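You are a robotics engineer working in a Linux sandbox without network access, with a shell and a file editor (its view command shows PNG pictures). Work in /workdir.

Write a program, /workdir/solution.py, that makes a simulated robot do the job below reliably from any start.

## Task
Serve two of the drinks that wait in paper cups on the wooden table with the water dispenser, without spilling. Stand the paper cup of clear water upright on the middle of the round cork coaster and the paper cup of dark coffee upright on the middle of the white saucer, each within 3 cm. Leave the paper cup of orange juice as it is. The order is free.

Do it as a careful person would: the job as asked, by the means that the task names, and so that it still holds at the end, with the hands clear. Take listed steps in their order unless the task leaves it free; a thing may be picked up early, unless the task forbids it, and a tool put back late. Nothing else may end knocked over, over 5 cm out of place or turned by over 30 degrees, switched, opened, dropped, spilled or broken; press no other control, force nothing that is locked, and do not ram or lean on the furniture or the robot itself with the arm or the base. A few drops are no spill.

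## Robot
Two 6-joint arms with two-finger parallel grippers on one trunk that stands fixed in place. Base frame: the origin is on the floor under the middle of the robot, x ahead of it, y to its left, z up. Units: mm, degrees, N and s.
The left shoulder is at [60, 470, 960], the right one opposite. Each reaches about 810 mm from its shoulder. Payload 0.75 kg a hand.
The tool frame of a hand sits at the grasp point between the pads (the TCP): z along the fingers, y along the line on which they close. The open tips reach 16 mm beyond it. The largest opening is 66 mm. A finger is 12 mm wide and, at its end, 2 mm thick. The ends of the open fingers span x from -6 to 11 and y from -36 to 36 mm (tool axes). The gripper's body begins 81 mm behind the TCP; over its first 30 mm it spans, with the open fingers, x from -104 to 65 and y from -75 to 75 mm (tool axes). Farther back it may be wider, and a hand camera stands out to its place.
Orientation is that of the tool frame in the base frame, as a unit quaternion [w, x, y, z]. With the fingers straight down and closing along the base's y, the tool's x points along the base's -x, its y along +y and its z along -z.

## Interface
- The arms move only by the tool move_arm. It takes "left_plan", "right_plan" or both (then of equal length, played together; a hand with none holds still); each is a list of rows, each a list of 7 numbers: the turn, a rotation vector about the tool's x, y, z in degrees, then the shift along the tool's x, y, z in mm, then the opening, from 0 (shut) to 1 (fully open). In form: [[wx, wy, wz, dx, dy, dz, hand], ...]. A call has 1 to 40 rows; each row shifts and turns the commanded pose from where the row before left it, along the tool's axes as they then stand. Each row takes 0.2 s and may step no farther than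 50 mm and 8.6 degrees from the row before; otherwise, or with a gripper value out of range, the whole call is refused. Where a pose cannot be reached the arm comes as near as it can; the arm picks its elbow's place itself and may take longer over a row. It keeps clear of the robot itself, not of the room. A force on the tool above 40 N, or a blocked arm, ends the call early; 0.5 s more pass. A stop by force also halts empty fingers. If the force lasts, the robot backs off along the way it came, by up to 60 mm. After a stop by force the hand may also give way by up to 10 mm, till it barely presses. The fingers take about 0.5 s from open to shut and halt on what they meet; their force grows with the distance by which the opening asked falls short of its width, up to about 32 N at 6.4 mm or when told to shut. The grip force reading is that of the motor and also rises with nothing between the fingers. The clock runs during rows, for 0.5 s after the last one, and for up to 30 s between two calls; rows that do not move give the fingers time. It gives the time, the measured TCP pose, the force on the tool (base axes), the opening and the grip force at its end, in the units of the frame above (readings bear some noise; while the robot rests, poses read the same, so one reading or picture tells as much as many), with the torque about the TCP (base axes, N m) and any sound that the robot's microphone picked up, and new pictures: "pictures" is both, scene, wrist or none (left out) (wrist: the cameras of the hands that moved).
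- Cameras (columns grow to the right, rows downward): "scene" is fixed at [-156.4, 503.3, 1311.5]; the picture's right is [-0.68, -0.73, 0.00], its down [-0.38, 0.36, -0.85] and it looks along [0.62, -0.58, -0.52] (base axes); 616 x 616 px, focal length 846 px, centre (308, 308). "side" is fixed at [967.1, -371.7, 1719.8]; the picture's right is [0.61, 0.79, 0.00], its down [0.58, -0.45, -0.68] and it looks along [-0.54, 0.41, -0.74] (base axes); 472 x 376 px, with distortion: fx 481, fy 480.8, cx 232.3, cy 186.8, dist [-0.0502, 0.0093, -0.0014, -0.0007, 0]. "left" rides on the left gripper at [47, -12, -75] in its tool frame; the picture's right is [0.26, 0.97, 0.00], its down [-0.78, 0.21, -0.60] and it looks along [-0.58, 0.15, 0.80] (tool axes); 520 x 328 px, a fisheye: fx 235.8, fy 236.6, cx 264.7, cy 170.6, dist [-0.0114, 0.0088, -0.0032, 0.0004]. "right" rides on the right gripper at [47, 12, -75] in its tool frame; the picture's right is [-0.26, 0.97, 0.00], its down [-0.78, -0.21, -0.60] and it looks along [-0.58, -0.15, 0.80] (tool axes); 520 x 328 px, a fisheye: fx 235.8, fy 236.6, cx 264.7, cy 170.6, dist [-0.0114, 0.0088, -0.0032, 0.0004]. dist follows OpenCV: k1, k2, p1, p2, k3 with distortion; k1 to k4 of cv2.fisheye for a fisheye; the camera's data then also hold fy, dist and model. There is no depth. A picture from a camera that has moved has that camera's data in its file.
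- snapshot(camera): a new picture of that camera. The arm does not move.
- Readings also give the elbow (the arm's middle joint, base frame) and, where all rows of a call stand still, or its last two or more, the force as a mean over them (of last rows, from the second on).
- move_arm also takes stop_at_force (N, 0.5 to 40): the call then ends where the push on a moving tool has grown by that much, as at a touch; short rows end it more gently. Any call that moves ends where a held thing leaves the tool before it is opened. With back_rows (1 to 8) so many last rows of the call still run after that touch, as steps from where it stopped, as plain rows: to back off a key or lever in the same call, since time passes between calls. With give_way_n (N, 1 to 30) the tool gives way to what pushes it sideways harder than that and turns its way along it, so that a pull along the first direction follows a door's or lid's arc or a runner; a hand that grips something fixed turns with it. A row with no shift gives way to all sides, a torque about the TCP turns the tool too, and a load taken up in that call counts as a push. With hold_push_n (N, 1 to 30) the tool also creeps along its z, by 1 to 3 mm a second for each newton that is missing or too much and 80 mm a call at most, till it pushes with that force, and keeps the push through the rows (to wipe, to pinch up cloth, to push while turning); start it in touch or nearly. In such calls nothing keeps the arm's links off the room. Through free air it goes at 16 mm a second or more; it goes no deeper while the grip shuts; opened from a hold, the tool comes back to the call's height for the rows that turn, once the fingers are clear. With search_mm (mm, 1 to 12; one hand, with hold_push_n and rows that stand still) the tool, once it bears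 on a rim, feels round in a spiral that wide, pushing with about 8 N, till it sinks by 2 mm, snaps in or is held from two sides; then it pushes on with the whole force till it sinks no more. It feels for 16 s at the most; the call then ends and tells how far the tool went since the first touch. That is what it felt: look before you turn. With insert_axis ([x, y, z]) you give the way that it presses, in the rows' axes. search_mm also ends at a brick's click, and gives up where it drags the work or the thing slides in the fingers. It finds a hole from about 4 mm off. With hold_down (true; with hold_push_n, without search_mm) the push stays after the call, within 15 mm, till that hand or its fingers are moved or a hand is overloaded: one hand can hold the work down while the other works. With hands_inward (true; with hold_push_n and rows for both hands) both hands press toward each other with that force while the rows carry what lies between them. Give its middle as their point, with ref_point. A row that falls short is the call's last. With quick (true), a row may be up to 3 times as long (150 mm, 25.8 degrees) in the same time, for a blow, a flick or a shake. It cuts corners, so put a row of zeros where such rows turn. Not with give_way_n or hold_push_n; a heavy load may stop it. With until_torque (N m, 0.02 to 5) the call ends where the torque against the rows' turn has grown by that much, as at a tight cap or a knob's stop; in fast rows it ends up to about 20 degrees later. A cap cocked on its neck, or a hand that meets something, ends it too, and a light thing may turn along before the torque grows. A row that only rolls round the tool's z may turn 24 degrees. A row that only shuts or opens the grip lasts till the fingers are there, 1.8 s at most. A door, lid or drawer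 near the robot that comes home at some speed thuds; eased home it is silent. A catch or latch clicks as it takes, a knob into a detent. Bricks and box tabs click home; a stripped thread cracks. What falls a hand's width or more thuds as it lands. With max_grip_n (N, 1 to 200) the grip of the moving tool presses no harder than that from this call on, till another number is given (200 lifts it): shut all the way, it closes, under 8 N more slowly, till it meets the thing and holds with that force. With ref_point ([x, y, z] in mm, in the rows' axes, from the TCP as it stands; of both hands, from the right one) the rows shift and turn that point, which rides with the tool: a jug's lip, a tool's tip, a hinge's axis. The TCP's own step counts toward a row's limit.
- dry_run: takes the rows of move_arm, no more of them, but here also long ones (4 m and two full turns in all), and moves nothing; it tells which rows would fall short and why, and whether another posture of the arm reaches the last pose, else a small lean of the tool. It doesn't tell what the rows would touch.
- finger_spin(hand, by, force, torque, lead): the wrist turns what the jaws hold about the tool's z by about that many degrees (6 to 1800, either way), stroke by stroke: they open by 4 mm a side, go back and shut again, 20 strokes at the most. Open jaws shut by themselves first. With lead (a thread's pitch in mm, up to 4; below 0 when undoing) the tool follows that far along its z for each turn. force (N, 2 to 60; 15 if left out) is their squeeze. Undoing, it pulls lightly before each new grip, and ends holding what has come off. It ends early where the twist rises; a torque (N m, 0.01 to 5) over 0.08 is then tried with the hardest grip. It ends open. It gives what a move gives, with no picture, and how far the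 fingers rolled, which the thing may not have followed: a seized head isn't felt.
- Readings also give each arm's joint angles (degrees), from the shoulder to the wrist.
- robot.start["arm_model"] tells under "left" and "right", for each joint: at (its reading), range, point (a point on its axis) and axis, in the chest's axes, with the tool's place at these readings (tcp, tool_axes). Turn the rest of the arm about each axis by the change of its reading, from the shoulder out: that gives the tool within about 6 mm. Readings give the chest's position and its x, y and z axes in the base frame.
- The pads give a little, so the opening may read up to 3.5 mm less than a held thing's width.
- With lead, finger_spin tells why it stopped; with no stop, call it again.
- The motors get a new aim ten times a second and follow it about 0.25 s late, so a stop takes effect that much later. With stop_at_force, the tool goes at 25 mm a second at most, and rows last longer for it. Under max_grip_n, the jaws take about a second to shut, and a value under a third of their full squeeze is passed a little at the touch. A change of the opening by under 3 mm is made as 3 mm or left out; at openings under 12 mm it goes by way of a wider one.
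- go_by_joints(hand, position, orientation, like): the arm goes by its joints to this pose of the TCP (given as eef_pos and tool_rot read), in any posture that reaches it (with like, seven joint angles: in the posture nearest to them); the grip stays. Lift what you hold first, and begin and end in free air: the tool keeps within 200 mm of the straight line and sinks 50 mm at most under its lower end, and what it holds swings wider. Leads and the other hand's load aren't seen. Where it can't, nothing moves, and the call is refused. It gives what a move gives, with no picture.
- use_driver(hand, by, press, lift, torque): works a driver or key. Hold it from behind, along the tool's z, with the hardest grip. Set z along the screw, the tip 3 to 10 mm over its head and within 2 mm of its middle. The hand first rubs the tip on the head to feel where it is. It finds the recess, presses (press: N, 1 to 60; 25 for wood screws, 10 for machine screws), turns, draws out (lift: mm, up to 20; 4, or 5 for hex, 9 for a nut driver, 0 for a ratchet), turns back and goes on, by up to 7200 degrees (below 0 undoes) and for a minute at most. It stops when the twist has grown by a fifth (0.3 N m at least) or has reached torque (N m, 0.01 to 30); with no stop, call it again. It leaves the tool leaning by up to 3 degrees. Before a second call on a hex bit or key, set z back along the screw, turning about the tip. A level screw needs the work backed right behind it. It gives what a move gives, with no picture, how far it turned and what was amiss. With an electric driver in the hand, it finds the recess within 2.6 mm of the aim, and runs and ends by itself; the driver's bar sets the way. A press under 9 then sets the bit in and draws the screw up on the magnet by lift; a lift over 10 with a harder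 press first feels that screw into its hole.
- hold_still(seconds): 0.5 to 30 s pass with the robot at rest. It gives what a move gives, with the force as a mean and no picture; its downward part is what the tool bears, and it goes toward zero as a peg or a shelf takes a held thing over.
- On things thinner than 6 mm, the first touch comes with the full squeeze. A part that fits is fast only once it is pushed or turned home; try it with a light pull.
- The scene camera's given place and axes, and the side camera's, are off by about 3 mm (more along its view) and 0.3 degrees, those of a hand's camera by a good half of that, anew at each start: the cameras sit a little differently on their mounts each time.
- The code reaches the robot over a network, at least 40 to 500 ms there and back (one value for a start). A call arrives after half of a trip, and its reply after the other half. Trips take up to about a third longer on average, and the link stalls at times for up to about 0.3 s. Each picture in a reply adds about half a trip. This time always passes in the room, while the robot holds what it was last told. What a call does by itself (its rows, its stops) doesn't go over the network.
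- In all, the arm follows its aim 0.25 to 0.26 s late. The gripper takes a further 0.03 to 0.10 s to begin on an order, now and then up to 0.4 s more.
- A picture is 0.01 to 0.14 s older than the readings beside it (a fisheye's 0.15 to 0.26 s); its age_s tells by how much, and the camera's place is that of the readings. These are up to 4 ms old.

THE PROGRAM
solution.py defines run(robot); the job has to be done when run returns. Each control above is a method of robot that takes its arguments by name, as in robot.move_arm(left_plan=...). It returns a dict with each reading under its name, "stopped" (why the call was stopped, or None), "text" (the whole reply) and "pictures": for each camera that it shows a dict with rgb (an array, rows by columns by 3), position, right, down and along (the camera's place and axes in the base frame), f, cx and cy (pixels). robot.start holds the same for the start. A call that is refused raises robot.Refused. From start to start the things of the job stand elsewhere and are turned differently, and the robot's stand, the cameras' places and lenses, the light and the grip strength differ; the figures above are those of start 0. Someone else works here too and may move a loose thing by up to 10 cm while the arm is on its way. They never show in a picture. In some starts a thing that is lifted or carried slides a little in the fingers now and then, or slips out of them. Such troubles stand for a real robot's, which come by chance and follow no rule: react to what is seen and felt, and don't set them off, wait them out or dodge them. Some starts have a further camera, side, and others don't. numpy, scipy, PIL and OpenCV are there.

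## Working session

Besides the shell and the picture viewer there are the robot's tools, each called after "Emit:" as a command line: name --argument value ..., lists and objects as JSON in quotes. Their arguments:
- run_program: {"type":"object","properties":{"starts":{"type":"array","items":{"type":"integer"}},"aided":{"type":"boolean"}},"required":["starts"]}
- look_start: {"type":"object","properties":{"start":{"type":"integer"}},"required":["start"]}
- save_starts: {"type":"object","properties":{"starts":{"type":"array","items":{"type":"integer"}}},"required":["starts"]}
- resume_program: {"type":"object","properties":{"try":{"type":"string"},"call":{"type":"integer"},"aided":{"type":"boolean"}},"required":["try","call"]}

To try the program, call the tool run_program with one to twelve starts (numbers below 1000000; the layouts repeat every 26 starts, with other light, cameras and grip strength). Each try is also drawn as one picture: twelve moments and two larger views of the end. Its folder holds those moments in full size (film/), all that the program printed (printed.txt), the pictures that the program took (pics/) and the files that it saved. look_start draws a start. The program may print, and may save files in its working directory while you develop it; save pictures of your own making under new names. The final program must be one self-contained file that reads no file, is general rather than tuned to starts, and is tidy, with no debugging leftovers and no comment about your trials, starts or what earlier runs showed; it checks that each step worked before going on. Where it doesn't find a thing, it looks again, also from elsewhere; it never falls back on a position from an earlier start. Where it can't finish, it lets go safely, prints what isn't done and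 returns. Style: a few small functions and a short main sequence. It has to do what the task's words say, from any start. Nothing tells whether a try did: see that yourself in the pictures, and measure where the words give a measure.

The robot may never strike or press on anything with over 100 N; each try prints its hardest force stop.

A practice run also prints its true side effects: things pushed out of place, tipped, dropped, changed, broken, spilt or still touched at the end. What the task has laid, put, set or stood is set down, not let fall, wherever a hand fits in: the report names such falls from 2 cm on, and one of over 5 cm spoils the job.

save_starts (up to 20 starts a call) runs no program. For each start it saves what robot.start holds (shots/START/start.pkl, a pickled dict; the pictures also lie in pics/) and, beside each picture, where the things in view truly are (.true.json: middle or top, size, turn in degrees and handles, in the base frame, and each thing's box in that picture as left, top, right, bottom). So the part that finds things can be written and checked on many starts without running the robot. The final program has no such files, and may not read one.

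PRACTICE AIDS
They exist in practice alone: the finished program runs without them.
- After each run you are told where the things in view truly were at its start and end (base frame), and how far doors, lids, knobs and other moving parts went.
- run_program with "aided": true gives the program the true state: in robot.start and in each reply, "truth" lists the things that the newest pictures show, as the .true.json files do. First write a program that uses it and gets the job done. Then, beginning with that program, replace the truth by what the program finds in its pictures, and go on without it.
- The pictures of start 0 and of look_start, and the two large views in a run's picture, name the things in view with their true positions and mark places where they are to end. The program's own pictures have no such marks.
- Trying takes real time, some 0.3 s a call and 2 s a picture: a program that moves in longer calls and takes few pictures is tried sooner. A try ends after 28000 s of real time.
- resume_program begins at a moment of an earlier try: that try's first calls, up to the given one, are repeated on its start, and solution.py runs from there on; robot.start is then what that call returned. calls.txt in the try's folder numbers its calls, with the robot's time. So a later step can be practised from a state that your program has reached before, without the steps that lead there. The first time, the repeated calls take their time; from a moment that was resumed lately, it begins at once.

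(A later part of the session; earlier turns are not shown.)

Emit:
run_program --starts '[364,365,366,367,368,369,370,371,372,373,374,375]' --aided false

```text
start 364: the program ran to its end; ended at 234 s after 158 calls; force stops 0; side effects: none; picture: runs/039_start364/film.png
truly, at the start (base frame, mm): paper cup middle [543.0, 78.0, 790.0], turned -113.0 degrees; coaster top [471.0, -14.0, 756.0], turned 127.0 degrees; paper cup middle [441.0, 211.0, 790.0], turned 52.0 degrees; saucer top [302.0, 151.0, 756.0], turned -45.0 degrees; coaster middle [471.0, -14.0, 753.0], turned 127.0 degrees; saucer middle [302.0, 151.0, 760.0], turned -45.0 degrees; paper cup middle [556.0, 448.0, 790.0], turned -45.0 degrees
truly, at the end (base frame, mm): paper cup middle [471.0, -15.0, 796.0], turned -124.0 degrees; coaster top [471.0, -14.0, 756.0], turned 127.0 degrees; paper cup middle [300.0, 148.0, 796.0], turned 31.0 degrees; saucer top [302.0, 151.0, 756.0], turned -45.0 degrees; paper cup middle [556.0, 448.0, 790.0], turned -45.0 degrees; saucer middle [302.0, 151.0, 760.0], turned -45.0 degrees
truly, parts that move: hot tap lever turns from 0 (shut) to 13 (open) degrees: -0 at the start, -0 to -0 on the way, -0 at the end; cold tap lever turns from 0 (shut) to 13 (open) degrees: -0 at the start, -0 to -0 on the way, -0 at the end
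The coffee is on the saucer.
The water is on the coaster.

start 365: the program ran to its end; ended at 216 s after 171 calls; force stops 0; side effects: none; picture: runs/039_start365/film.png
truly, at the start (base frame, mm): paper cup middle [556.0, 11.0, 790.0], turned 131.0 degrees; coaster top [462.0, -52.0, 756.0], turned 143.0 degrees; paper cup middle [468.0, 175.0, 790.0], turned -177.0 degrees; saucer top [375.0, 77.0, 756.0], turned -45.0 degrees; coaster middle [462.0, -52.0, 753.0], turned 143.0 degrees; saucer middle [375.0, 77.0, 760.0], turned -45.0 degrees; paper cup middle [630.0, 374.0, 790.0], turned -45.0 degrees; hot tap lever middle [798.0, -29.0, 913.0], turned to -0.0 degrees (shut 0.0, open 13.0)
truly, at the end (base frame, mm): paper cup middle [464.0, -52.0, 796.0], turned 134.0 degrees; coaster top [462.0, -52.0, 756.0], turned 143.0 degrees; paper cup middle [374.0, 71.0, 796.0], turned 166.0 degrees; saucer top [375.0, 77.0, 756.0], turned -45.0 degrees; saucer middle [375.0, 77.0, 760.0], turned -45.0 degrees; coaster middle [462.0, -52.0, 753.0], turned 143.0 degrees
truly, parts that move: hot tap lever turns from 0 (shut) to 13 (open) degrees: -0 at the start, -0 to -0 on the way, -0 at the end; cold tap lever turns from 0 (shut) to 13 (open) degrees: -0 at the start, -0 to -0 on the way, -0 at the end
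The coffee is on the saucer.
The water is on the coaster.

start 366: the program ran to its end; ended at 250 s after 168 calls; force stops 0; side effects: none; picture: runs/039_start366/film.png
truly, at the start (base frame, mm): paper cup middle [569.0, -57.0, 790.0], turned -146.0 degrees; coaster top [409.0, -133.0, 756.0], turned -38.0 degrees; paper cup middle [535.0, 209.0, 790.0], turned -176.0 degrees; saucer top [350.0, 114.0, 756.0], turned -56.0 degrees; saucer middle [350.0, 114.0, 760.0], turned -56.0 degrees; coaster middle [409.0, -133.0, 753.0], turned -38.0 degrees; paper cup middle [624.0, 370.0, 790.0], turned -45.0 degrees
truly, at the end (base frame, mm): paper cup middle [411.0, -131.0, 796.0], turned -142.0 degrees; coaster top [409.0, -133.0, 756.0], turned -38.0 degrees; paper cup middle [350.0, 111.0, 796.0], turned 162.0 degrees; saucer top [350.0, 114.0, 756.0], turned -56.0 degrees; paper cup middle [624.0, 370.0, 790.0], turned -45.0 degrees; coaster middle [409.0, -133.0, 753.0], turned -38.0 degrees; saucer middle [350.0, 114.0, 760.0], turned -56.0 degrees; hot tap lever middle [763.0, -136.0, 913.0], turned to -0.0 degrees (shut 0.0, open 13.0)
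truly, parts that move: hot tap lever turns from 0 (shut) to 13 (open) degrees: -0 at the start, -0 to -0 on the way, -0 at the end; cold tap lever turns from 0 (shut) to 13 (open) degrees: -0 at the start, -0 to -0 on the way, -0 at the end
The coffee is on the saucer.
The water is on the coaster.

start 367: the program ran to its end; ended at 236 s after 180 calls; force stops 0; side effects: none; picture: runs/039_start367/film.png
truly, at the start (base frame, mm): paper cup middle [606.0, 69.0, 790.0], turned 9.0 degrees; coaster top [532.0, -66.0, 756.0], turned 131.0 degrees; paper cup middle [531.0, 235.0, 790.0], turned 158.0 degrees; saucer top [356.0, 95.0, 756.0], turned -31.0 degrees; coaster middle [532.0, -66.0, 753.0], turned 131.0 degrees; saucer middle [356.0, 95.0, 760.0], turned -31.0 degrees; paper cup middle [640.0, 456.0, 790.0], turned -45.0 degrees; hot tap lever middle [798.0, -29.0, 913.0], turned to -0.0 degrees (shut 0.0, open 13.0)
truly, at the end (base frame, mm): paper cup middle [534.0, -68.0, 796.0], turned -2.0 degrees; coaster top [531.0, -66.0, 756.0], turned 131.0 degrees; paper cup middle [355.0, 93.0, 796.0], turned 135.0 degrees; saucer top [356.0, 95.0, 756.0], turned -31.0 degrees; paper cup middle [640.0, 456.0, 790.0], turned -45.0 degrees; saucer middle [356.0, 95.0, 760.0], turned -31.0 degrees; coaster middle [531.0, -66.0, 753.0], turned 131.0 degrees
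truly, parts that move: hot tap lever turns from 0 (shut) to 13 (open) degrees: -0 at the start, -0 to -0 on the way, -0 at the end; cold tap lever turns from 0 (shut) to 13 (open) degrees: -0 at the start, -0 to -0 on the way, -0 at the end
The coffee is on the saucer.
The water is on the coaster.

start 368: the program ran to its end; ended at 367 s after 250 calls; force stops 0; side effects: none; picture: runs/039_start368/film.png
truly, at the start (base frame, mm): paper cup middle [617.0, 70.0, 790.0], turned 97.0 degrees; coaster top [479.0, -1.0, 756.0], turned -36.0 degrees; paper cup middle [561.0, 193.0, 790.0], turned -160.0 degrees; saucer top [363.0, 92.0, 756.0], turned -43.0 degrees; saucer middle [363.0, 92.0, 760.0], turned -43.0 degrees; coaster middle [479.0, -1.0, 753.0], turned -36.0 degrees; paper cup middle [617.0, 434.0, 790.0], turned -45.0 degrees
truly, at the end (base frame, mm): paper cup middle [485.0, -6.0, 796.0], turned 84.0 degrees; coaster top [480.0, -1.0, 756.0], turned -36.0 degrees; paper cup middle [359.0, 88.0, 796.0], turned -179.0 degrees; saucer top [363.0, 92.0, 756.0], turned -43.0 degrees; paper cup middle [617.0, 434.0, 790.0], turned -45.0 degrees; saucer middle [363.0, 92.0, 760.0], turned -43.0 degrees
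truly, parts that move: hot tap lever turns from 0 (shut) to 13 (open) degrees: -0 at the start, -0 to -0 on the way, -0 at the end; cold tap lever turns from 0 (shut) to 13 (open) degrees: -0 at the start, -0 to -0 on the way, -0 at the end
The coffee is on the saucer.
The water is on the coaster.

start 369: the program ran to its end; ended at 214 s after 166 calls; force stops 0; side effects: none; picture: runs/039_start369/film.png
truly, at the start (base frame, mm): paper cup middle [601.0, 51.0, 790.0], turned -66.0 degrees; coaster top [493.0, -52.0, 756.0], turned -136.0 degrees; paper cup middle [533.0, 180.0, 790.0], turned 159.0 degrees; saucer top [348.0, 105.0, 756.0], turned -45.0 degrees; saucer middle [348.0, 105.0, 760.0], turned -45.0 degrees; coaster middle [493.0, -52.0, 753.0], turned -136.0 degrees; paper cup middle [602.0, 402.0, 790.0], turned -45.0 degrees
truly, at the end (base frame, mm): paper cup middle [497.0, -57.0, 796.0], turned -79.0 degrees; coaster top [493.0, -52.0, 756.0], turned -136.0 degrees; paper cup middle [346.0, 107.0, 796.0], turned 138.0 degrees; saucer top [348.0, 105.0, 756.0], turned -45.0 degrees; paper cup middle [602.0, 402.0, 790.0], turned -45.0 degrees; saucer middle [348.0, 105.0, 760.0], turned -45.0 degrees; coaster middle [493.0, -52.0, 753.0], turned -136.0 degrees
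truly, parts that move: hot tap lever turns from 0 (shut) to 13 (open) degrees: -0 at the start, -0 to -0 on the way, -0 at the end; cold tap lever turns from 0 (shut) to 13 (open) degrees: -0 at the start, -0 to -0 on the way, -0 at the end
The coffee is on the saucer.
The water is on the coaster.

start 370: the program ran to its end; ended at 251 s after 191 calls; force stops 0; side effects: none; picture: runs/039_start370/film.png
truly, at the start (base frame, mm): paper cup middle [475.0, 75.0, 790.0], turned -3.0 degrees; coaster top [376.0, 4.0, 756.0], turned 51.0 degrees; paper cup middle [398.0, 183.0, 790.0], turned 87.0 degrees; saucer top [267.0, 115.0, 756.0], turned -45.0 degrees; coaster middle [376.0, 4.0, 753.0], turned 51.0 degrees; saucer middle [267.0, 115.0, 760.0], turned -45.0 degrees; paper cup middle [521.0, 412.0, 790.0], turned -45.0 degrees; hot tap lever middle [763.0, -64.0, 913.0], turned to -0.0 degrees (shut 0.0, open 13.0)
truly, at the end (base frame, mm): paper cup middle [372.0, 10.0, 796.0], turned 1.0 degrees; coaster top [376.0, 5.0, 756.0], turned 51.0 degrees; paper cup middle [266.0, 114.0, 796.0], turned 30.0 degrees; saucer top [267.0, 115.0, 756.0], turned -45.0 degrees; paper cup middle [521.0, 412.0, 790.0], turned -45.0 degrees; saucer middle [267.0, 115.0, 760.0], turned -45.0 degrees
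truly, parts that move: hot tap lever turns from 0 (shut) to 13 (open) degrees: -0 at the start, -0 to -0 on the way, -0 at the end; cold tap lever turns from 0 (shut) to 13 (open) degrees: -0 at the start, -0 to -0 on the way, -0 at the end
The coffee is on the saucer.
The water is on the coaster.

start 371: the program ran to its end; ended at 213 s after 171 calls; force stops 0; side effects: none; picture: runs/039_start371/film.png
truly, at the start (base frame, mm): paper cup middle [577.0, -62.0, 790.0], turned 147.0 degrees; coaster top [466.0, -126.0, 756.0], turned -45.0 degrees; paper cup middle [477.0, 171.0, 790.0], turned 73.0 degrees; saucer top [387.0, 33.0, 756.0], turned -32.0 degrees; coaster middle [466.0, -126.0, 753.0], turned -45.0 degrees; saucer middle [387.0, 33.0, 760.0], turned -32.0 degrees; paper cup middle [600.0, 333.0, 790.0], turned -45.0 degrees; hot tap lever middle [833.0, -135.0, 913.0], turned to -0.0 degrees (shut 0.0, open 13.0)
truly, at the end (base frame, mm): paper cup middle [467.0, -124.0, 796.0], turned 146.0 degrees; coaster top [466.0, -126.0, 756.0], turned -45.0 degrees; paper cup middle [379.0, 31.0, 796.0], turned 54.0 degrees; saucer top [387.0, 33.0, 756.0], turned -32.0 degrees; paper cup middle [600.0, 333.0, 790.0], turned -45.0 degrees; coaster middle [466.0, -126.0, 753.0], turned -45.0 degrees; saucer middle [387.0, 33.0, 760.0], turned -32.0 degrees
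truly, parts that move: hot tap lever turns from 0 (shut) to 13 (open) degrees: -0 at the start, -0 to -0 on the way, -0 at the end; cold tap lever turns from 0 (shut) to 13 (open) degrees: -0 at the start, -0 to -0 on the way, -0 at the end
The coffee is on the saucer.
The water is on the coaster.

start 372: the program ran to its end; ended at 271 s after 169 calls; force stops 0; side effects: none; picture: runs/039_start372/film.png
truly, at the start (base frame, mm): paper cup middle [550.0, 40.0, 790.0], turned 174.0 degrees; coaster top [472.0, -64.0, 756.0], turned -160.0 degrees; paper cup middle [462.0, 180.0, 790.0], turned 118.0 degrees; saucer top [338.0, 95.0, 756.0], turned 145.0 degrees; saucer middle [338.0, 95.0, 760.0], turned 145.0 degrees; coaster middle [472.0, -64.0, 753.0], turned -160.0 degrees; paper cup middle [591.0, 342.0, 790.0], turned -45.0 degrees; hot tap lever middle [763.0, -65.0, 913.0], turned to -0.0 degrees (shut 0.0, open 13.0)
truly, at the end (base frame, mm): paper cup middle [469.0, -63.0, 796.0], turned 172.0 degrees; coaster top [470.0, -66.0, 756.0], turned -160.0 degrees; paper cup middle [337.0, 92.0, 796.0], turned 102.0 degrees; saucer top [338.0, 95.0, 756.0], turned 145.0 degrees; paper cup middle [591.0, 342.0, 790.0], turned -45.0 degrees; saucer middle [338.0, 95.0, 760.0], turned 145.0 degrees; coaster middle [470.0, -66.0, 753.0], turned -160.0 degrees
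truly, parts that move: hot tap lever turns from 0 (shut) to 13 (open) degrees: -0 at the start, -0 to -0 on the way, -0 at the end; cold tap lever turns from 0 (shut) to 13 (open) degrees: -0 at the start, -0 to -0 on the way, -0 at the end
The coffee is on the saucer.
The water is on the coaster.

start 373: the program ran to its end; ended at 247 s after 195 calls; force stops 0; side effects: none; picture: runs/039_start373/film.png
truly, at the start (base frame, mm): paper cup middle [634.0, 71.0, 790.0], turned 0.0 degrees; coaster top [520.0, -32.0, 756.0], turned -26.0 degrees; paper cup middle [580.0, 240.0, 790.0], turned -109.0 degrees; saucer top [407.0, 156.0, 756.0], turned -22.0 degrees; saucer middle [407.0, 156.0, 760.0], turned -22.0 degrees; coaster middle [520.0, -32.0, 753.0], turned -26.0 degrees; paper cup middle [660.0, 414.0, 790.0], turned -45.0 degrees
truly, at the end (base frame, mm): paper cup middle [519.0, -35.0, 796.0], turned -13.0 degrees; coaster top [520.0, -32.0, 756.0], turned -26.0 degrees; paper cup middle [411.0, 152.0, 796.0], turned -126.0 degrees; saucer top [407.0, 156.0, 756.0], turned -22.0 degrees; paper cup middle [660.0, 414.0, 790.0], turned -45.0 degrees; saucer middle [407.0, 156.0, 760.0], turned -22.0 degrees; coaster middle [520.0, -32.0, 753.0], turned -26.0 degrees
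truly, parts that move: hot tap lever turns from 0 (shut) to 13 (open) degrees: -0 at the start, -0 to -0 on the way, -0 at the end; cold tap lever turns from 0 (shut) to 13 (open) degrees: -0 at the start, -0 to -0 on the way, -0 at the end
The coffee is on the saucer.
The water is on the coaster.

start 374: the program ran to its end; ended at 322 s after 245 calls; force stops 0; side effects: none; picture: runs/039_start374/film.png
truly, at the start (base frame, mm): paper cup middle [592.0, 128.0, 790.0], turned -155.0 degrees; coaster top [512.0, -7.0, 756.0], turned -23.0 degrees; paper cup middle [525.0, 255.0, 790.0], turned -177.0 degrees; saucer top [420.0, 148.0, 756.0], turned 132.0 degrees; saucer middle [420.0, 148.0, 760.0], turned 132.0 degrees; coaster middle [512.0, -7.0, 753.0], turned -23.0 degrees; paper cup middle [656.0, 419.0, 790.0], turned -45.0 degrees
truly, at the end (base frame, mm): paper cup middle [524.0, -19.0, 796.0], turned -170.0 degrees; coaster top [512.0, -8.0, 756.0], turned -24.0 degrees; paper cup middle [427.0, 144.0, 796.0], turned 167.0 degrees; saucer top [420.0, 148.0, 756.0], turned 132.0 degrees; paper cup middle [656.0, 419.0, 790.0], turned -45.0 degrees; saucer middle [420.0, 148.0, 760.0], turned 132.0 degrees
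truly, parts that move: hot tap lever turns from 0 (shut) to 13 (open) degrees: -0 at the start, -0 to -0 on the way, -0 at the end; cold tap lever turns from 0 (shut) to 13 (open) degrees: -0 at the start, -0 to -0 on the way, -0 at the end
The coffee is on the saucer.
The water is on the coaster.

start 375: the program ran to its end; ended at 293 s after 241 calls; force stops 0; side effects: none; picture: runs/039_start375/film.png
truly, at the start (base frame, mm): paper cup middle [617.0, 95.0, 790.0], turned -143.0 degrees; coaster top [597.0, -66.0, 756.0], turned -41.0 degrees; paper cup middle [520.0, 274.0, 790.0], turned 159.0 degrees; saucer top [376.0, 157.0, 756.0], turned -64.0 degrees; saucer middle [376.0, 157.0, 760.0], turned -64.0 degrees; coaster middle [597.0, -66.0, 753.0], turned -41.0 degrees; paper cup middle [661.0, 477.0, 790.0], turned -45.0 degrees
truly, at the end (base frame, mm): paper cup middle [596.0, -67.0, 796.0], turned -151.0 degrees; coaster top [597.0, -66.0, 756.0], turned -41.0 degrees; paper cup middle [371.0, 161.0, 796.0], turned 146.0 degrees; saucer top [376.0, 157.0, 756.0], turned -64.0 degrees; paper cup middle [661.0, 477.0, 790.0], turned -45.0 degrees; saucer middle [376.0, 157.0, 760.0], turned -64.0 degrees; coaster middle [597.0, -66.0, 753.0], turned -41.0 degrees
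truly, parts that move: hot tap lever turns from 0 (shut) to 13 (open) degrees: -0 at the start, -0 to -0 on the way, -0 at the end; cold tap lever turns from 0 (shut) to 13 (open) degrees: -0 at the start, -0 to -0 on the way, -0 at the end
The coffee is on the saucer.
The water is on the coaster.
```

View /workdir/runs/039_start370/film.png

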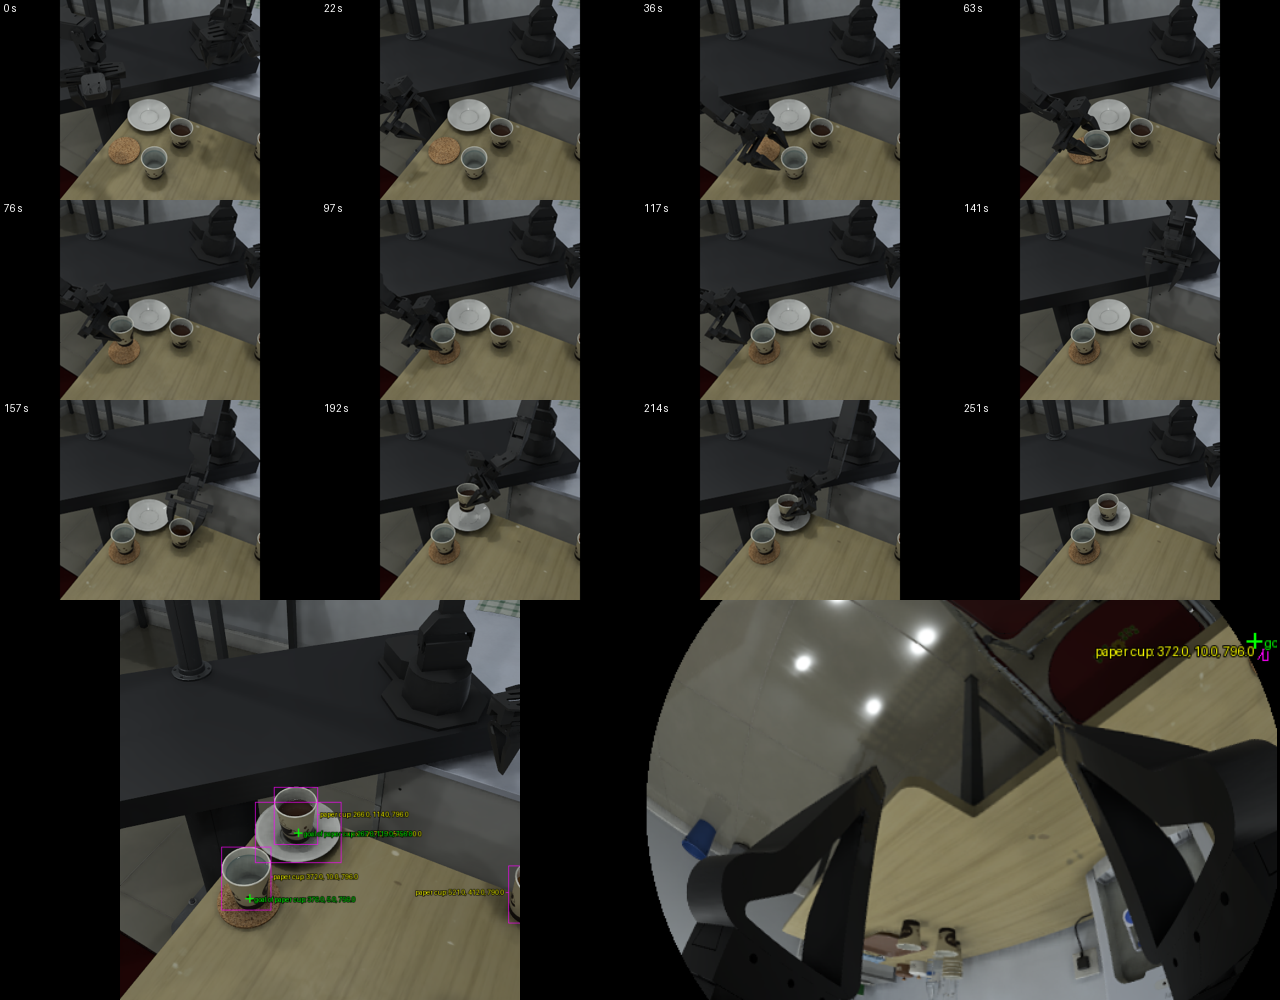

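View /workdir/runs/039_start374/film.png

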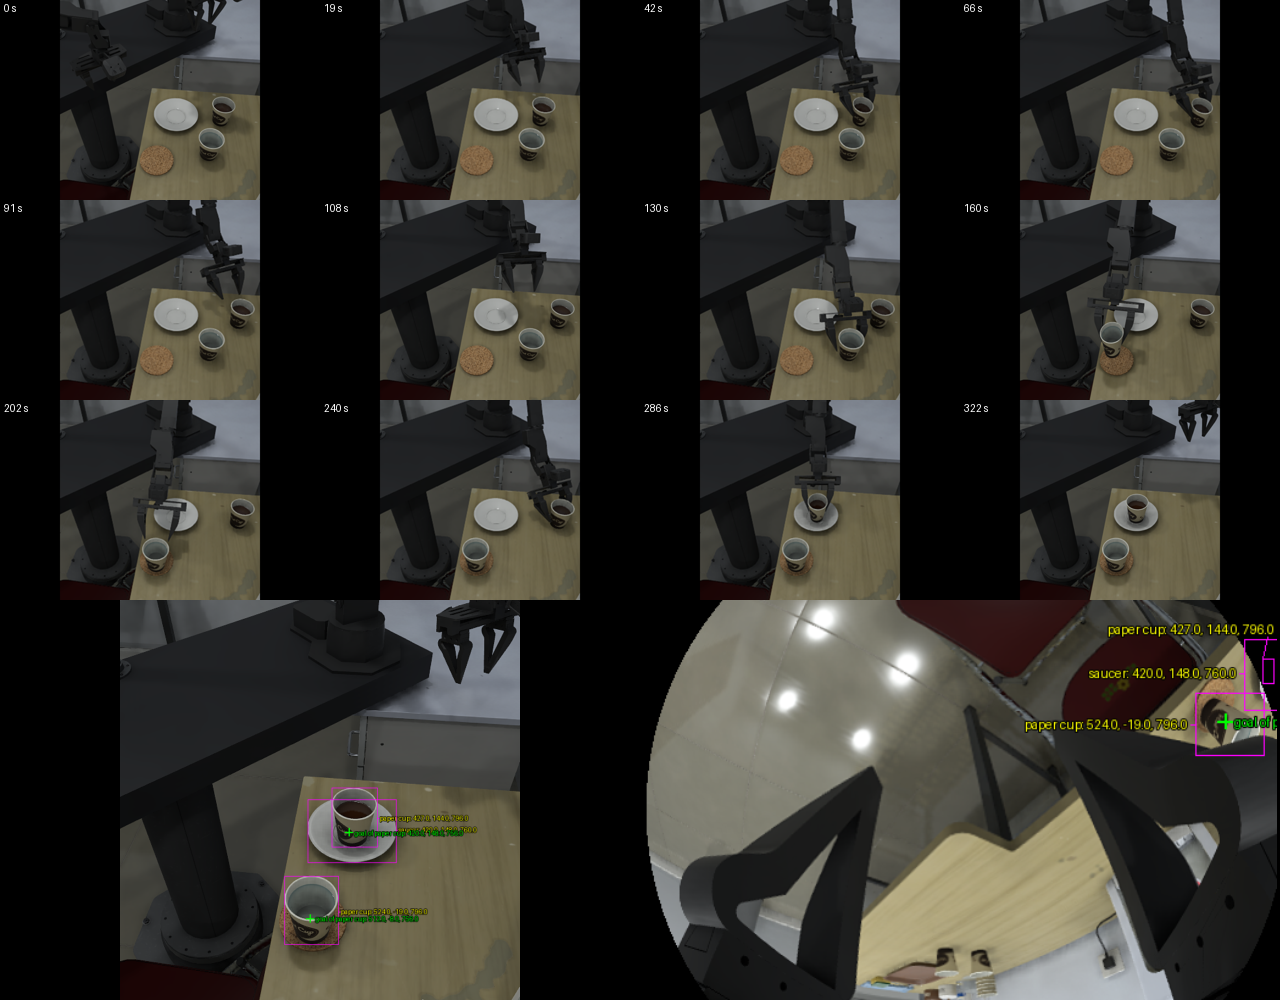

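Emit:
run_program --starts '[376,377,378,379,380,381,382,383,384,385,386,387]' --aided false

```text
start 376: the program ran to its end; ended at 293 s after 239 calls; force stops 0; side effects: none; picture: runs/040_start376/film.png
truly, at the start (base frame, mm): paper cup middle [614.0, 61.0, 790.0], turned -17.0 degrees; coaster top [579.0, -99.0, 756.0], turned 144.0 degrees; paper cup middle [537.0, 221.0, 790.0], turned 152.0 degrees; saucer top [440.0, 113.0, 756.0], turned 54.0 degrees; saucer middle [440.0, 113.0, 760.0], turned 54.0 degrees; coaster middle [579.0, -99.0, 753.0], turned 144.0 degrees; paper cup middle [653.0, 399.0, 790.0], turned -45.0 degrees
truly, at the end (base frame, mm): paper cup middle [578.0, -101.0, 796.0], turned -33.0 degrees; coaster top [579.0, -100.0, 756.0], turned 144.0 degrees; paper cup middle [435.0, 116.0, 796.0], turned 136.0 degrees; saucer top [440.0, 113.0, 756.0], turned 54.0 degrees; paper cup middle [653.0, 399.0, 790.0], turned -45.0 degrees; saucer middle [440.0, 113.0, 760.0], turned 54.0 degrees; coaster middle [579.0, -100.0, 753.0], turned 144.0 degrees
truly, parts that move: hot tap lever turns from 0 (shut) to 13 (open) degrees: -0 at the start, -0 to -0 on the way, -0 at the end; cold tap lever turns from 0 (shut) to 13 (open) degrees: -0 at the start, -0 to -0 on the way, -0 at the end
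The coffee is on the saucer.
The water is on the coaster.

start 377: the program ran to its end; ended at 360 s after 255 calls; force stops 0; side effects: none; picture: runs/040_start377/film.png
truly, at the start (base frame, mm): paper cup middle [584.0, 72.0, 790.0], turned -53.0 degrees; coaster top [565.0, -80.0, 756.0], turned -38.0 degrees; paper cup middle [538.0, 230.0, 790.0], turned 57.0 degrees; saucer top [355.0, 141.0, 756.0], turned -61.0 degrees; saucer middle [355.0, 141.0, 760.0], turned -61.0 degrees; coaster middle [565.0, -80.0, 753.0], turned -38.0 degrees; paper cup middle [622.0, 438.0, 790.0], turned -45.0 degrees
truly, at the end (base frame, mm): paper cup middle [570.0, -78.0, 796.0], turned -64.0 degrees; coaster top [565.0, -80.0, 756.0], turned -38.0 degrees; paper cup middle [356.0, 146.0, 796.0], turned 36.0 degrees; saucer top [355.0, 141.0, 756.0], turned -61.0 degrees; paper cup middle [622.0, 438.0, 790.0], turned -45.0 degrees; saucer middle [355.0, 141.0, 760.0], turned -61.0 degrees; coaster middle [565.0, -80.0, 753.0], turned -38.0 degrees
truly, parts that move: hot tap lever turns from 0 (shut) to 13 (open) degrees: -0 at the start, -0 to -0 on the way, -0 at the end; cold tap lever turns from 0 (shut) to 13 (open) degrees: -0 at the start, -0 to -0 on the way, -0 at the end
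The coffee is on the saucer.
The water is on the coaster.

start 378: the program ran to its end; ended at 185 s after 165 calls; force stops 0; side effects: none; picture: runs/040_start378/film.png
truly, at the start (base frame, mm): paper cup middle [555.0, 32.0, 790.0], turned 145.0 degrees; coaster top [451.0, -78.0, 756.0], turned 25.0 degrees; paper cup middle [453.0, 192.0, 790.0], turned -171.0 degrees; saucer top [350.0, 62.0, 756.0], turned 145.0 degrees; saucer middle [350.0, 62.0, 760.0], turned 145.0 degrees; paper cup middle [562.0, 371.0, 790.0], turned -45.0 degrees; coaster middle [451.0, -78.0, 753.0], turned 25.0 degrees
truly, at the end (base frame, mm): paper cup middle [450.0, -76.0, 796.0], turned 148.0 degrees; coaster top [451.0, -77.0, 756.0], turned 25.0 degrees; paper cup middle [350.0, 61.0, 796.0], turned 170.0 degrees; saucer top [350.0, 61.0, 756.0], turned 145.0 degrees; paper cup middle [562.0, 371.0, 790.0], turned -45.0 degrees; coaster middle [451.0, -77.0, 753.0], turned 25.0 degrees; saucer middle [350.0, 61.0, 760.0], turned 145.0 degrees
truly, parts that move: hot tap lever turns from 0 (shut) to 13 (open) degrees: -0 at the start, -0 to -0 on the way, -0 at the end; cold tap lever turns from 0 (shut) to 13 (open) degrees: -0 at the start, -0 to -0 on the way, -0 at the end
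The coffee is on the saucer.
The water is on the coaster.

start 379: the program ran to its end; ended at 327 s after 237 calls; force stops 0; side effects: none; picture: runs/040_start379/film.png
truly, at the start (base frame, mm): paper cup middle [593.0, 69.0, 790.0], turned 83.0 degrees; coaster top [488.0, -42.0, 756.0], turned 150.0 degrees; paper cup middle [481.0, 202.0, 790.0], turned 145.0 degrees; saucer top [381.0, 67.0, 756.0], turned 46.0 degrees; coaster middle [488.0, -42.0, 753.0], turned 150.0 degrees; saucer middle [381.0, 67.0, 760.0], turned 46.0 degrees; paper cup middle [619.0, 436.0, 790.0], turned -45.0 degrees; hot tap lever middle [798.0, -29.0, 913.0], turned to -0.0 degrees (shut 0.0, open 13.0)
truly, at the end (base frame, mm): paper cup middle [487.0, -44.0, 796.0], turned 70.0 degrees; coaster top [488.0, -42.0, 756.0], turned 149.0 degrees; paper cup middle [376.0, 69.0, 796.0], turned 121.0 degrees; saucer top [381.0, 67.0, 756.0], turned 45.0 degrees; paper cup middle [619.0, 436.0, 790.0], turned -45.0 degrees; saucer middle [381.0, 67.0, 760.0], turned 45.0 degrees; coaster middle [488.0, -42.0, 753.0], turned 149.0 degrees
truly, parts that move: hot tap lever turns from 0 (shut) to 13 (open) degrees: -0 at the start, -0 to -0 on the way, -0 at the end; cold tap lever turns from 0 (shut) to 13 (open) degrees: -0 at the start, -0 to -0 on the way, -0 at the end
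The coffee is on the saucer.
The water is on the coaster.

start 380: the program ran to its end; ended at 277 s after 247 calls; force stops 0; side effects: none; picture: runs/040_start380/film.png
truly, at the start (base frame, mm): paper cup middle [619.0, 54.0, 790.0], turned 41.0 degrees; coaster top [583.0, -85.0, 756.0], turned 124.0 degrees; paper cup middle [525.0, 216.0, 790.0], turned -160.0 degrees; saucer top [321.0, 82.0, 756.0], turned 27.0 degrees; saucer middle [321.0, 82.0, 760.0], turned 27.0 degrees; coaster middle [583.0, -85.0, 753.0], turned 124.0 degrees; hot tap lever middle [763.0, -65.0, 913.0], turned to -0.0 degrees (shut 0.0, open 13.0); paper cup middle [622.0, 438.0, 790.0], turned -45.0 degrees; cold tap lever middle [829.0, -131.0, 913.0], turned to -0.0 degrees (shut 0.0, open 13.0); drip grille middle [798.0, -96.0, 776.0], turned -45.0 degrees; drip tray middle [798.0, -96.0, 767.0], turned -45.0 degrees
truly, at the end (base frame, mm): paper cup middle [583.0, -81.0, 796.0], turned 27.0 degrees; coaster top [584.0, -84.0, 756.0], turned 123.0 degrees; paper cup middle [321.0, 80.0, 796.0], turned 173.0 degrees; saucer top [321.0, 82.0, 756.0], turned 27.0 degrees; paper cup middle [622.0, 438.0, 790.0], turned -45.0 degrees; saucer middle [321.0, 82.0, 760.0], turned 27.0 degrees; coaster middle [584.0, -84.0, 753.0], turned 123.0 degrees
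truly, parts that move: hot tap lever turns from 0 (shut) to 13 (open) degrees: -0 at the start, -0 to -0 on the way, -0 at the end; cold tap lever turns from 0 (shut) to 13 (open) degrees: -0 at the start, -0 to -0 on the way, -0 at the end; dispenser power switch turns from -12 (shut) to 12 (open) degrees: -12 at the start, -12 to -12 on the way, -12 at the end
The coffee is on the saucer.
The water is on the coaster.

start 381: the program ran to its end; ended at 295 s after 258 calls; force stops 0; side effects: none; picture: runs/040_start381/film.png
truly, at the start (base frame, mm): paper cup middle [584.0, 57.0, 790.0], turned 10.0 degrees; coaster top [543.0, -100.0, 756.0], turned 120.0 degrees; paper cup middle [503.0, 196.0, 790.0], turned -172.0 degrees; saucer top [338.0, 115.0, 756.0], turned -45.0 degrees; paper cup middle [593.0, 412.0, 790.0], turned -45.0 degrees; saucer middle [338.0, 115.0, 760.0], turned -45.0 degrees; coaster middle [543.0, -100.0, 753.0], turned 120.0 degrees
truly, at the end (base frame, mm): paper cup middle [551.0, -101.0, 796.0], turned -3.0 degrees; coaster top [543.0, -100.0, 756.0], turned 120.0 degrees; paper cup middle [342.0, 108.0, 796.0], turned 167.0 degrees; saucer top [338.0, 115.0, 756.0], turned -45.0 degrees; paper cup middle [593.0, 412.0, 790.0], turned -45.0 degrees; saucer middle [338.0, 115.0, 760.0], turned -45.0 degrees; coaster middle [543.0, -100.0, 753.0], turned 120.0 degrees
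truly, parts that move: hot tap lever turns from 0 (shut) to 13 (open) degrees: -0 at the start, -0 to -0 on the way, -0 at the end; cold tap lever turns from 0 (shut) to 13 (open) degrees: -0 at the start, -0 to -0 on the way, -0 at the end
The coffee is on the saucer.
The water is on the coaster.

start 382: the program ran to its end; ended at 179 s after 158 calls; force stops 0; side effects: none; picture: runs/040_start382/film.png
truly, at the start (base frame, mm): paper cup middle [580.0, -8.0, 790.0], turned 114.0 degrees; coaster top [480.0, -125.0, 756.0], turned 90.0 degrees; paper cup middle [462.0, 141.0, 790.0], turned -12.0 degrees; saucer top [313.0, 69.0, 756.0], turned -45.0 degrees; coaster middle [480.0, -125.0, 753.0], turned 90.0 degrees; saucer middle [313.0, 69.0, 760.0], turned -45.0 degrees; paper cup middle [568.0, 366.0, 790.0], turned -45.0 degrees; hot tap lever middle [798.0, -100.0, 913.0], turned to -0.0 degrees (shut 0.0, open 13.0)
truly, at the end (base frame, mm): paper cup middle [481.0, -126.0, 796.0], turned 113.0 degrees; coaster top [480.0, -125.0, 756.0], turned 90.0 degrees; paper cup middle [315.0, 71.0, 796.0], turned -29.0 degrees; saucer top [313.0, 69.0, 756.0], turned -45.0 degrees; paper cup middle [568.0, 366.0, 790.0], turned -45.0 degrees; coaster middle [480.0, -125.0, 753.0], turned 90.0 degrees; saucer middle [313.0, 69.0, 760.0], turned -45.0 degrees
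truly, parts that move: hot tap lever turns from 0 (shut) to 13 (open) degrees: -0 at the start, -0 to -0 on the way, -0 at the end; cold tap lever turns from 0 (shut) to 13 (open) degrees: -0 at the start, -0 to -0 on the way, -0 at the end
The coffee is on the saucer.
The water is on the coaster.

start 383: the program ran to its end; ended at 236 s after 181 calls; force stops 0; side effects: none; picture: runs/040_start383/film.png
truly, at the start (base frame, mm): paper cup middle [581.0, 113.0, 790.0], turned 72.0 degrees; coaster top [513.0, -21.0, 756.0], turned -68.0 degrees; paper cup middle [486.0, 265.0, 790.0], turned -107.0 degrees; saucer top [402.0, 129.0, 756.0], turned -46.0 degrees; paper cup middle [626.0, 443.0, 790.0], turned -45.0 degrees; saucer middle [402.0, 129.0, 760.0], turned -46.0 degrees; coaster middle [513.0, -21.0, 753.0], turned -68.0 degrees
truly, at the end (base frame, mm): paper cup middle [512.0, -18.0, 796.0], turned 55.0 degrees; coaster top [512.0, -20.0, 756.0], turned -68.0 degrees; paper cup middle [396.0, 130.0, 796.0], turned -126.0 degrees; saucer top [402.0, 129.0, 756.0], turned -46.0 degrees; paper cup middle [626.0, 443.0, 790.0], turned -45.0 degrees; saucer middle [402.0, 129.0, 760.0], turned -46.0 degrees
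truly, parts that move: hot tap lever turns from 0 (shut) to 13 (open) degrees: -0 at the start, -0 to -0 on the way, -0 at the end; cold tap lever turns from 0 (shut) to 13 (open) degrees: -0 at the start, -0 to -0 on the way, -0 at the end
The coffee is on the saucer.
The water is on the coaster.

start 384: the program ran to its end; ended at 277 s after 233 calls; force stops 0; side effects: none; picture: runs/040_start384/film.png
truly, at the start (base frame, mm): paper cup middle [541.0, 81.0, 790.0], turned -174.0 degrees; coaster top [565.0, -100.0, 756.0], turned -32.0 degrees; paper cup middle [500.0, 220.0, 790.0], turned 43.0 degrees; saucer top [324.0, 147.0, 756.0], turned 122.0 degrees; saucer middle [324.0, 147.0, 760.0], turned 122.0 degrees; coaster middle [565.0, -100.0, 753.0], turned -32.0 degrees; paper cup middle [593.0, 409.0, 790.0], turned -45.0 degrees; hot tap lever middle [763.0, -65.0, 913.0], turned to -0.0 degrees (shut 0.0, open 13.0)
truly, at the end (base frame, mm): paper cup middle [566.0, -107.0, 796.0], turned 174.0 degrees; coaster top [565.0, -100.0, 756.0], turned -32.0 degrees; paper cup middle [319.0, 146.0, 796.0], turned 22.0 degrees; saucer top [324.0, 147.0, 756.0], turned 122.0 degrees; paper cup middle [593.0, 409.0, 790.0], turned -45.0 degrees; saucer middle [324.0, 147.0, 760.0], turned 122.0 degrees; coaster middle [565.0, -100.0, 753.0], turned -32.0 degrees
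truly, parts that move: hot tap lever turns from 0 (shut) to 13 (open) degrees: -0 at the start, -0 to -0 on the way, -0 at the end; cold tap lever turns from 0 (shut) to 13 (open) degrees: -0 at the start, -0 to -0 on the way, -0 at the end
The coffee is on the saucer.
The water is on the coaster.

start 385: the program ran to its end; ended at 235 s after 177 calls; force stops 0; side effects: none; picture: runs/040_start385/film.png
truly, at the start (base frame, mm): paper cup middle [605.0, -29.0, 790.0], turned 23.0 degrees; coaster top [440.0, -92.0, 756.0], turned -140.0 degrees; paper cup middle [504.0, 226.0, 790.0], turned -17.0 degrees; saucer top [339.0, 43.0, 756.0], turned -45.0 degrees; coaster middle [440.0, -92.0, 753.0], turned -140.0 degrees; saucer middle [339.0, 43.0, 760.0], turned -45.0 degrees; paper cup middle [593.0, 340.0, 790.0], turned -45.0 degrees; hot tap lever middle [833.0, -135.0, 913.0], turned to -0.0 degrees (shut 0.0, open 13.0)
truly, at the end (base frame, mm): paper cup middle [440.0, -91.0, 796.0], turned 27.0 degrees; coaster top [440.0, -92.0, 756.0], turned -140.0 degrees; paper cup middle [335.0, 43.0, 796.0], turned -46.0 degrees; saucer top [339.0, 43.0, 756.0], turned -45.0 degrees; paper cup middle [593.0, 340.0, 790.0], turned -45.0 degrees; coaster middle [440.0, -92.0, 753.0], turned -140.0 degrees; saucer middle [339.0, 43.0, 760.0], turned -45.0 degrees
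truly, parts that move: hot tap lever turns from 0 (shut) to 13 (open) degrees: -0 at the start, -0 to -0 on the way, -0 at the end; cold tap lever turns from 0 (shut) to 13 (open) degrees: -0 at the start, -0 to -0 on the way, -0 at the end
The coffee is on the saucer.
The water is on the coaster.

start 386: the program ran to its end; ended at 186 s after 165 calls; force stops 0; side effects: none; picture: runs/040_start386/film.png
truly, at the start (base frame, mm): paper cup middle [596.0, 69.0, 790.0], turned 44.0 degrees; coaster top [491.0, -71.0, 756.0], turned -162.0 degrees; paper cup middle [537.0, 191.0, 790.0], turned -28.0 degrees; saucer top [349.0, 89.0, 756.0], turned 38.0 degrees; paper cup middle [653.0, 398.0, 790.0], turned -45.0 degrees; saucer middle [349.0, 89.0, 760.0], turned 38.0 degrees; coaster middle [491.0, -71.0, 753.0], turned -162.0 degrees
truly, at the end (base frame, mm): paper cup middle [494.0, -76.0, 796.0], turned 29.0 degrees; coaster top [492.0, -73.0, 756.0], turned -162.0 degrees; paper cup middle [346.0, 84.0, 796.0], turned -49.0 degrees; paper cup middle [653.0, 398.0, 790.0], turned -45.0 degrees; saucer middle [349.0, 89.0, 760.0], turned 38.0 degrees; coaster middle [492.0, -73.0, 753.0], turned -162.0 degrees
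truly, parts that move: hot tap lever turns from 0 (shut) to 13 (open) degrees: -0 at the start, -0 to -0 on the way, -0 at the end; cold tap lever turns from 0 (shut) to 13 (open) degrees: -0 at the start, -0 to -0 on the way, -0 at the end
The coffee is on the saucer.
The water is on the coaster.

start 387: the program ran to its end; ended at 177 s after 158 calls; force stops 0; side effects: none; picture: runs/040_start387/film.png
truly, at the start (base frame, mm): paper cup middle [612.0, 90.0, 790.0], turned 86.0 degrees; coaster top [519.0, -20.0, 756.0], turned -71.0 degrees; paper cup middle [489.0, 269.0, 790.0], turned -2.0 degrees; saucer top [381.0, 183.0, 756.0], turned 136.0 degrees; saucer middle [381.0, 183.0, 760.0], turned 136.0 degrees; coaster middle [519.0, -20.0, 753.0], turned -71.0 degrees; paper cup middle [650.0, 466.0, 790.0], turned -45.0 degrees
truly, at the end (base frame, mm): paper cup middle [519.0, -19.0, 796.0], turned 74.0 degrees; coaster top [519.0, -20.0, 756.0], turned -71.0 degrees; paper cup middle [379.0, 185.0, 796.0], turned -19.0 degrees; saucer top [381.0, 183.0, 756.0], turned 136.0 degrees; paper cup middle [650.0, 466.0, 790.0], turned -45.0 degrees; saucer middle [381.0, 183.0, 760.0], turned 136.0 degrees
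truly, parts that move: hot tap lever turns from 0 (shut) to 13 (open) degrees: -0 at the start, -0 to -0 on the way, -0 at the end; cold tap lever turns from 0 (shut) to 13 (open) degrees: -0 at the start, -0 to -0 on the way, -0 at the end
The coffee is on the saucer.
The water is on the coaster.
```

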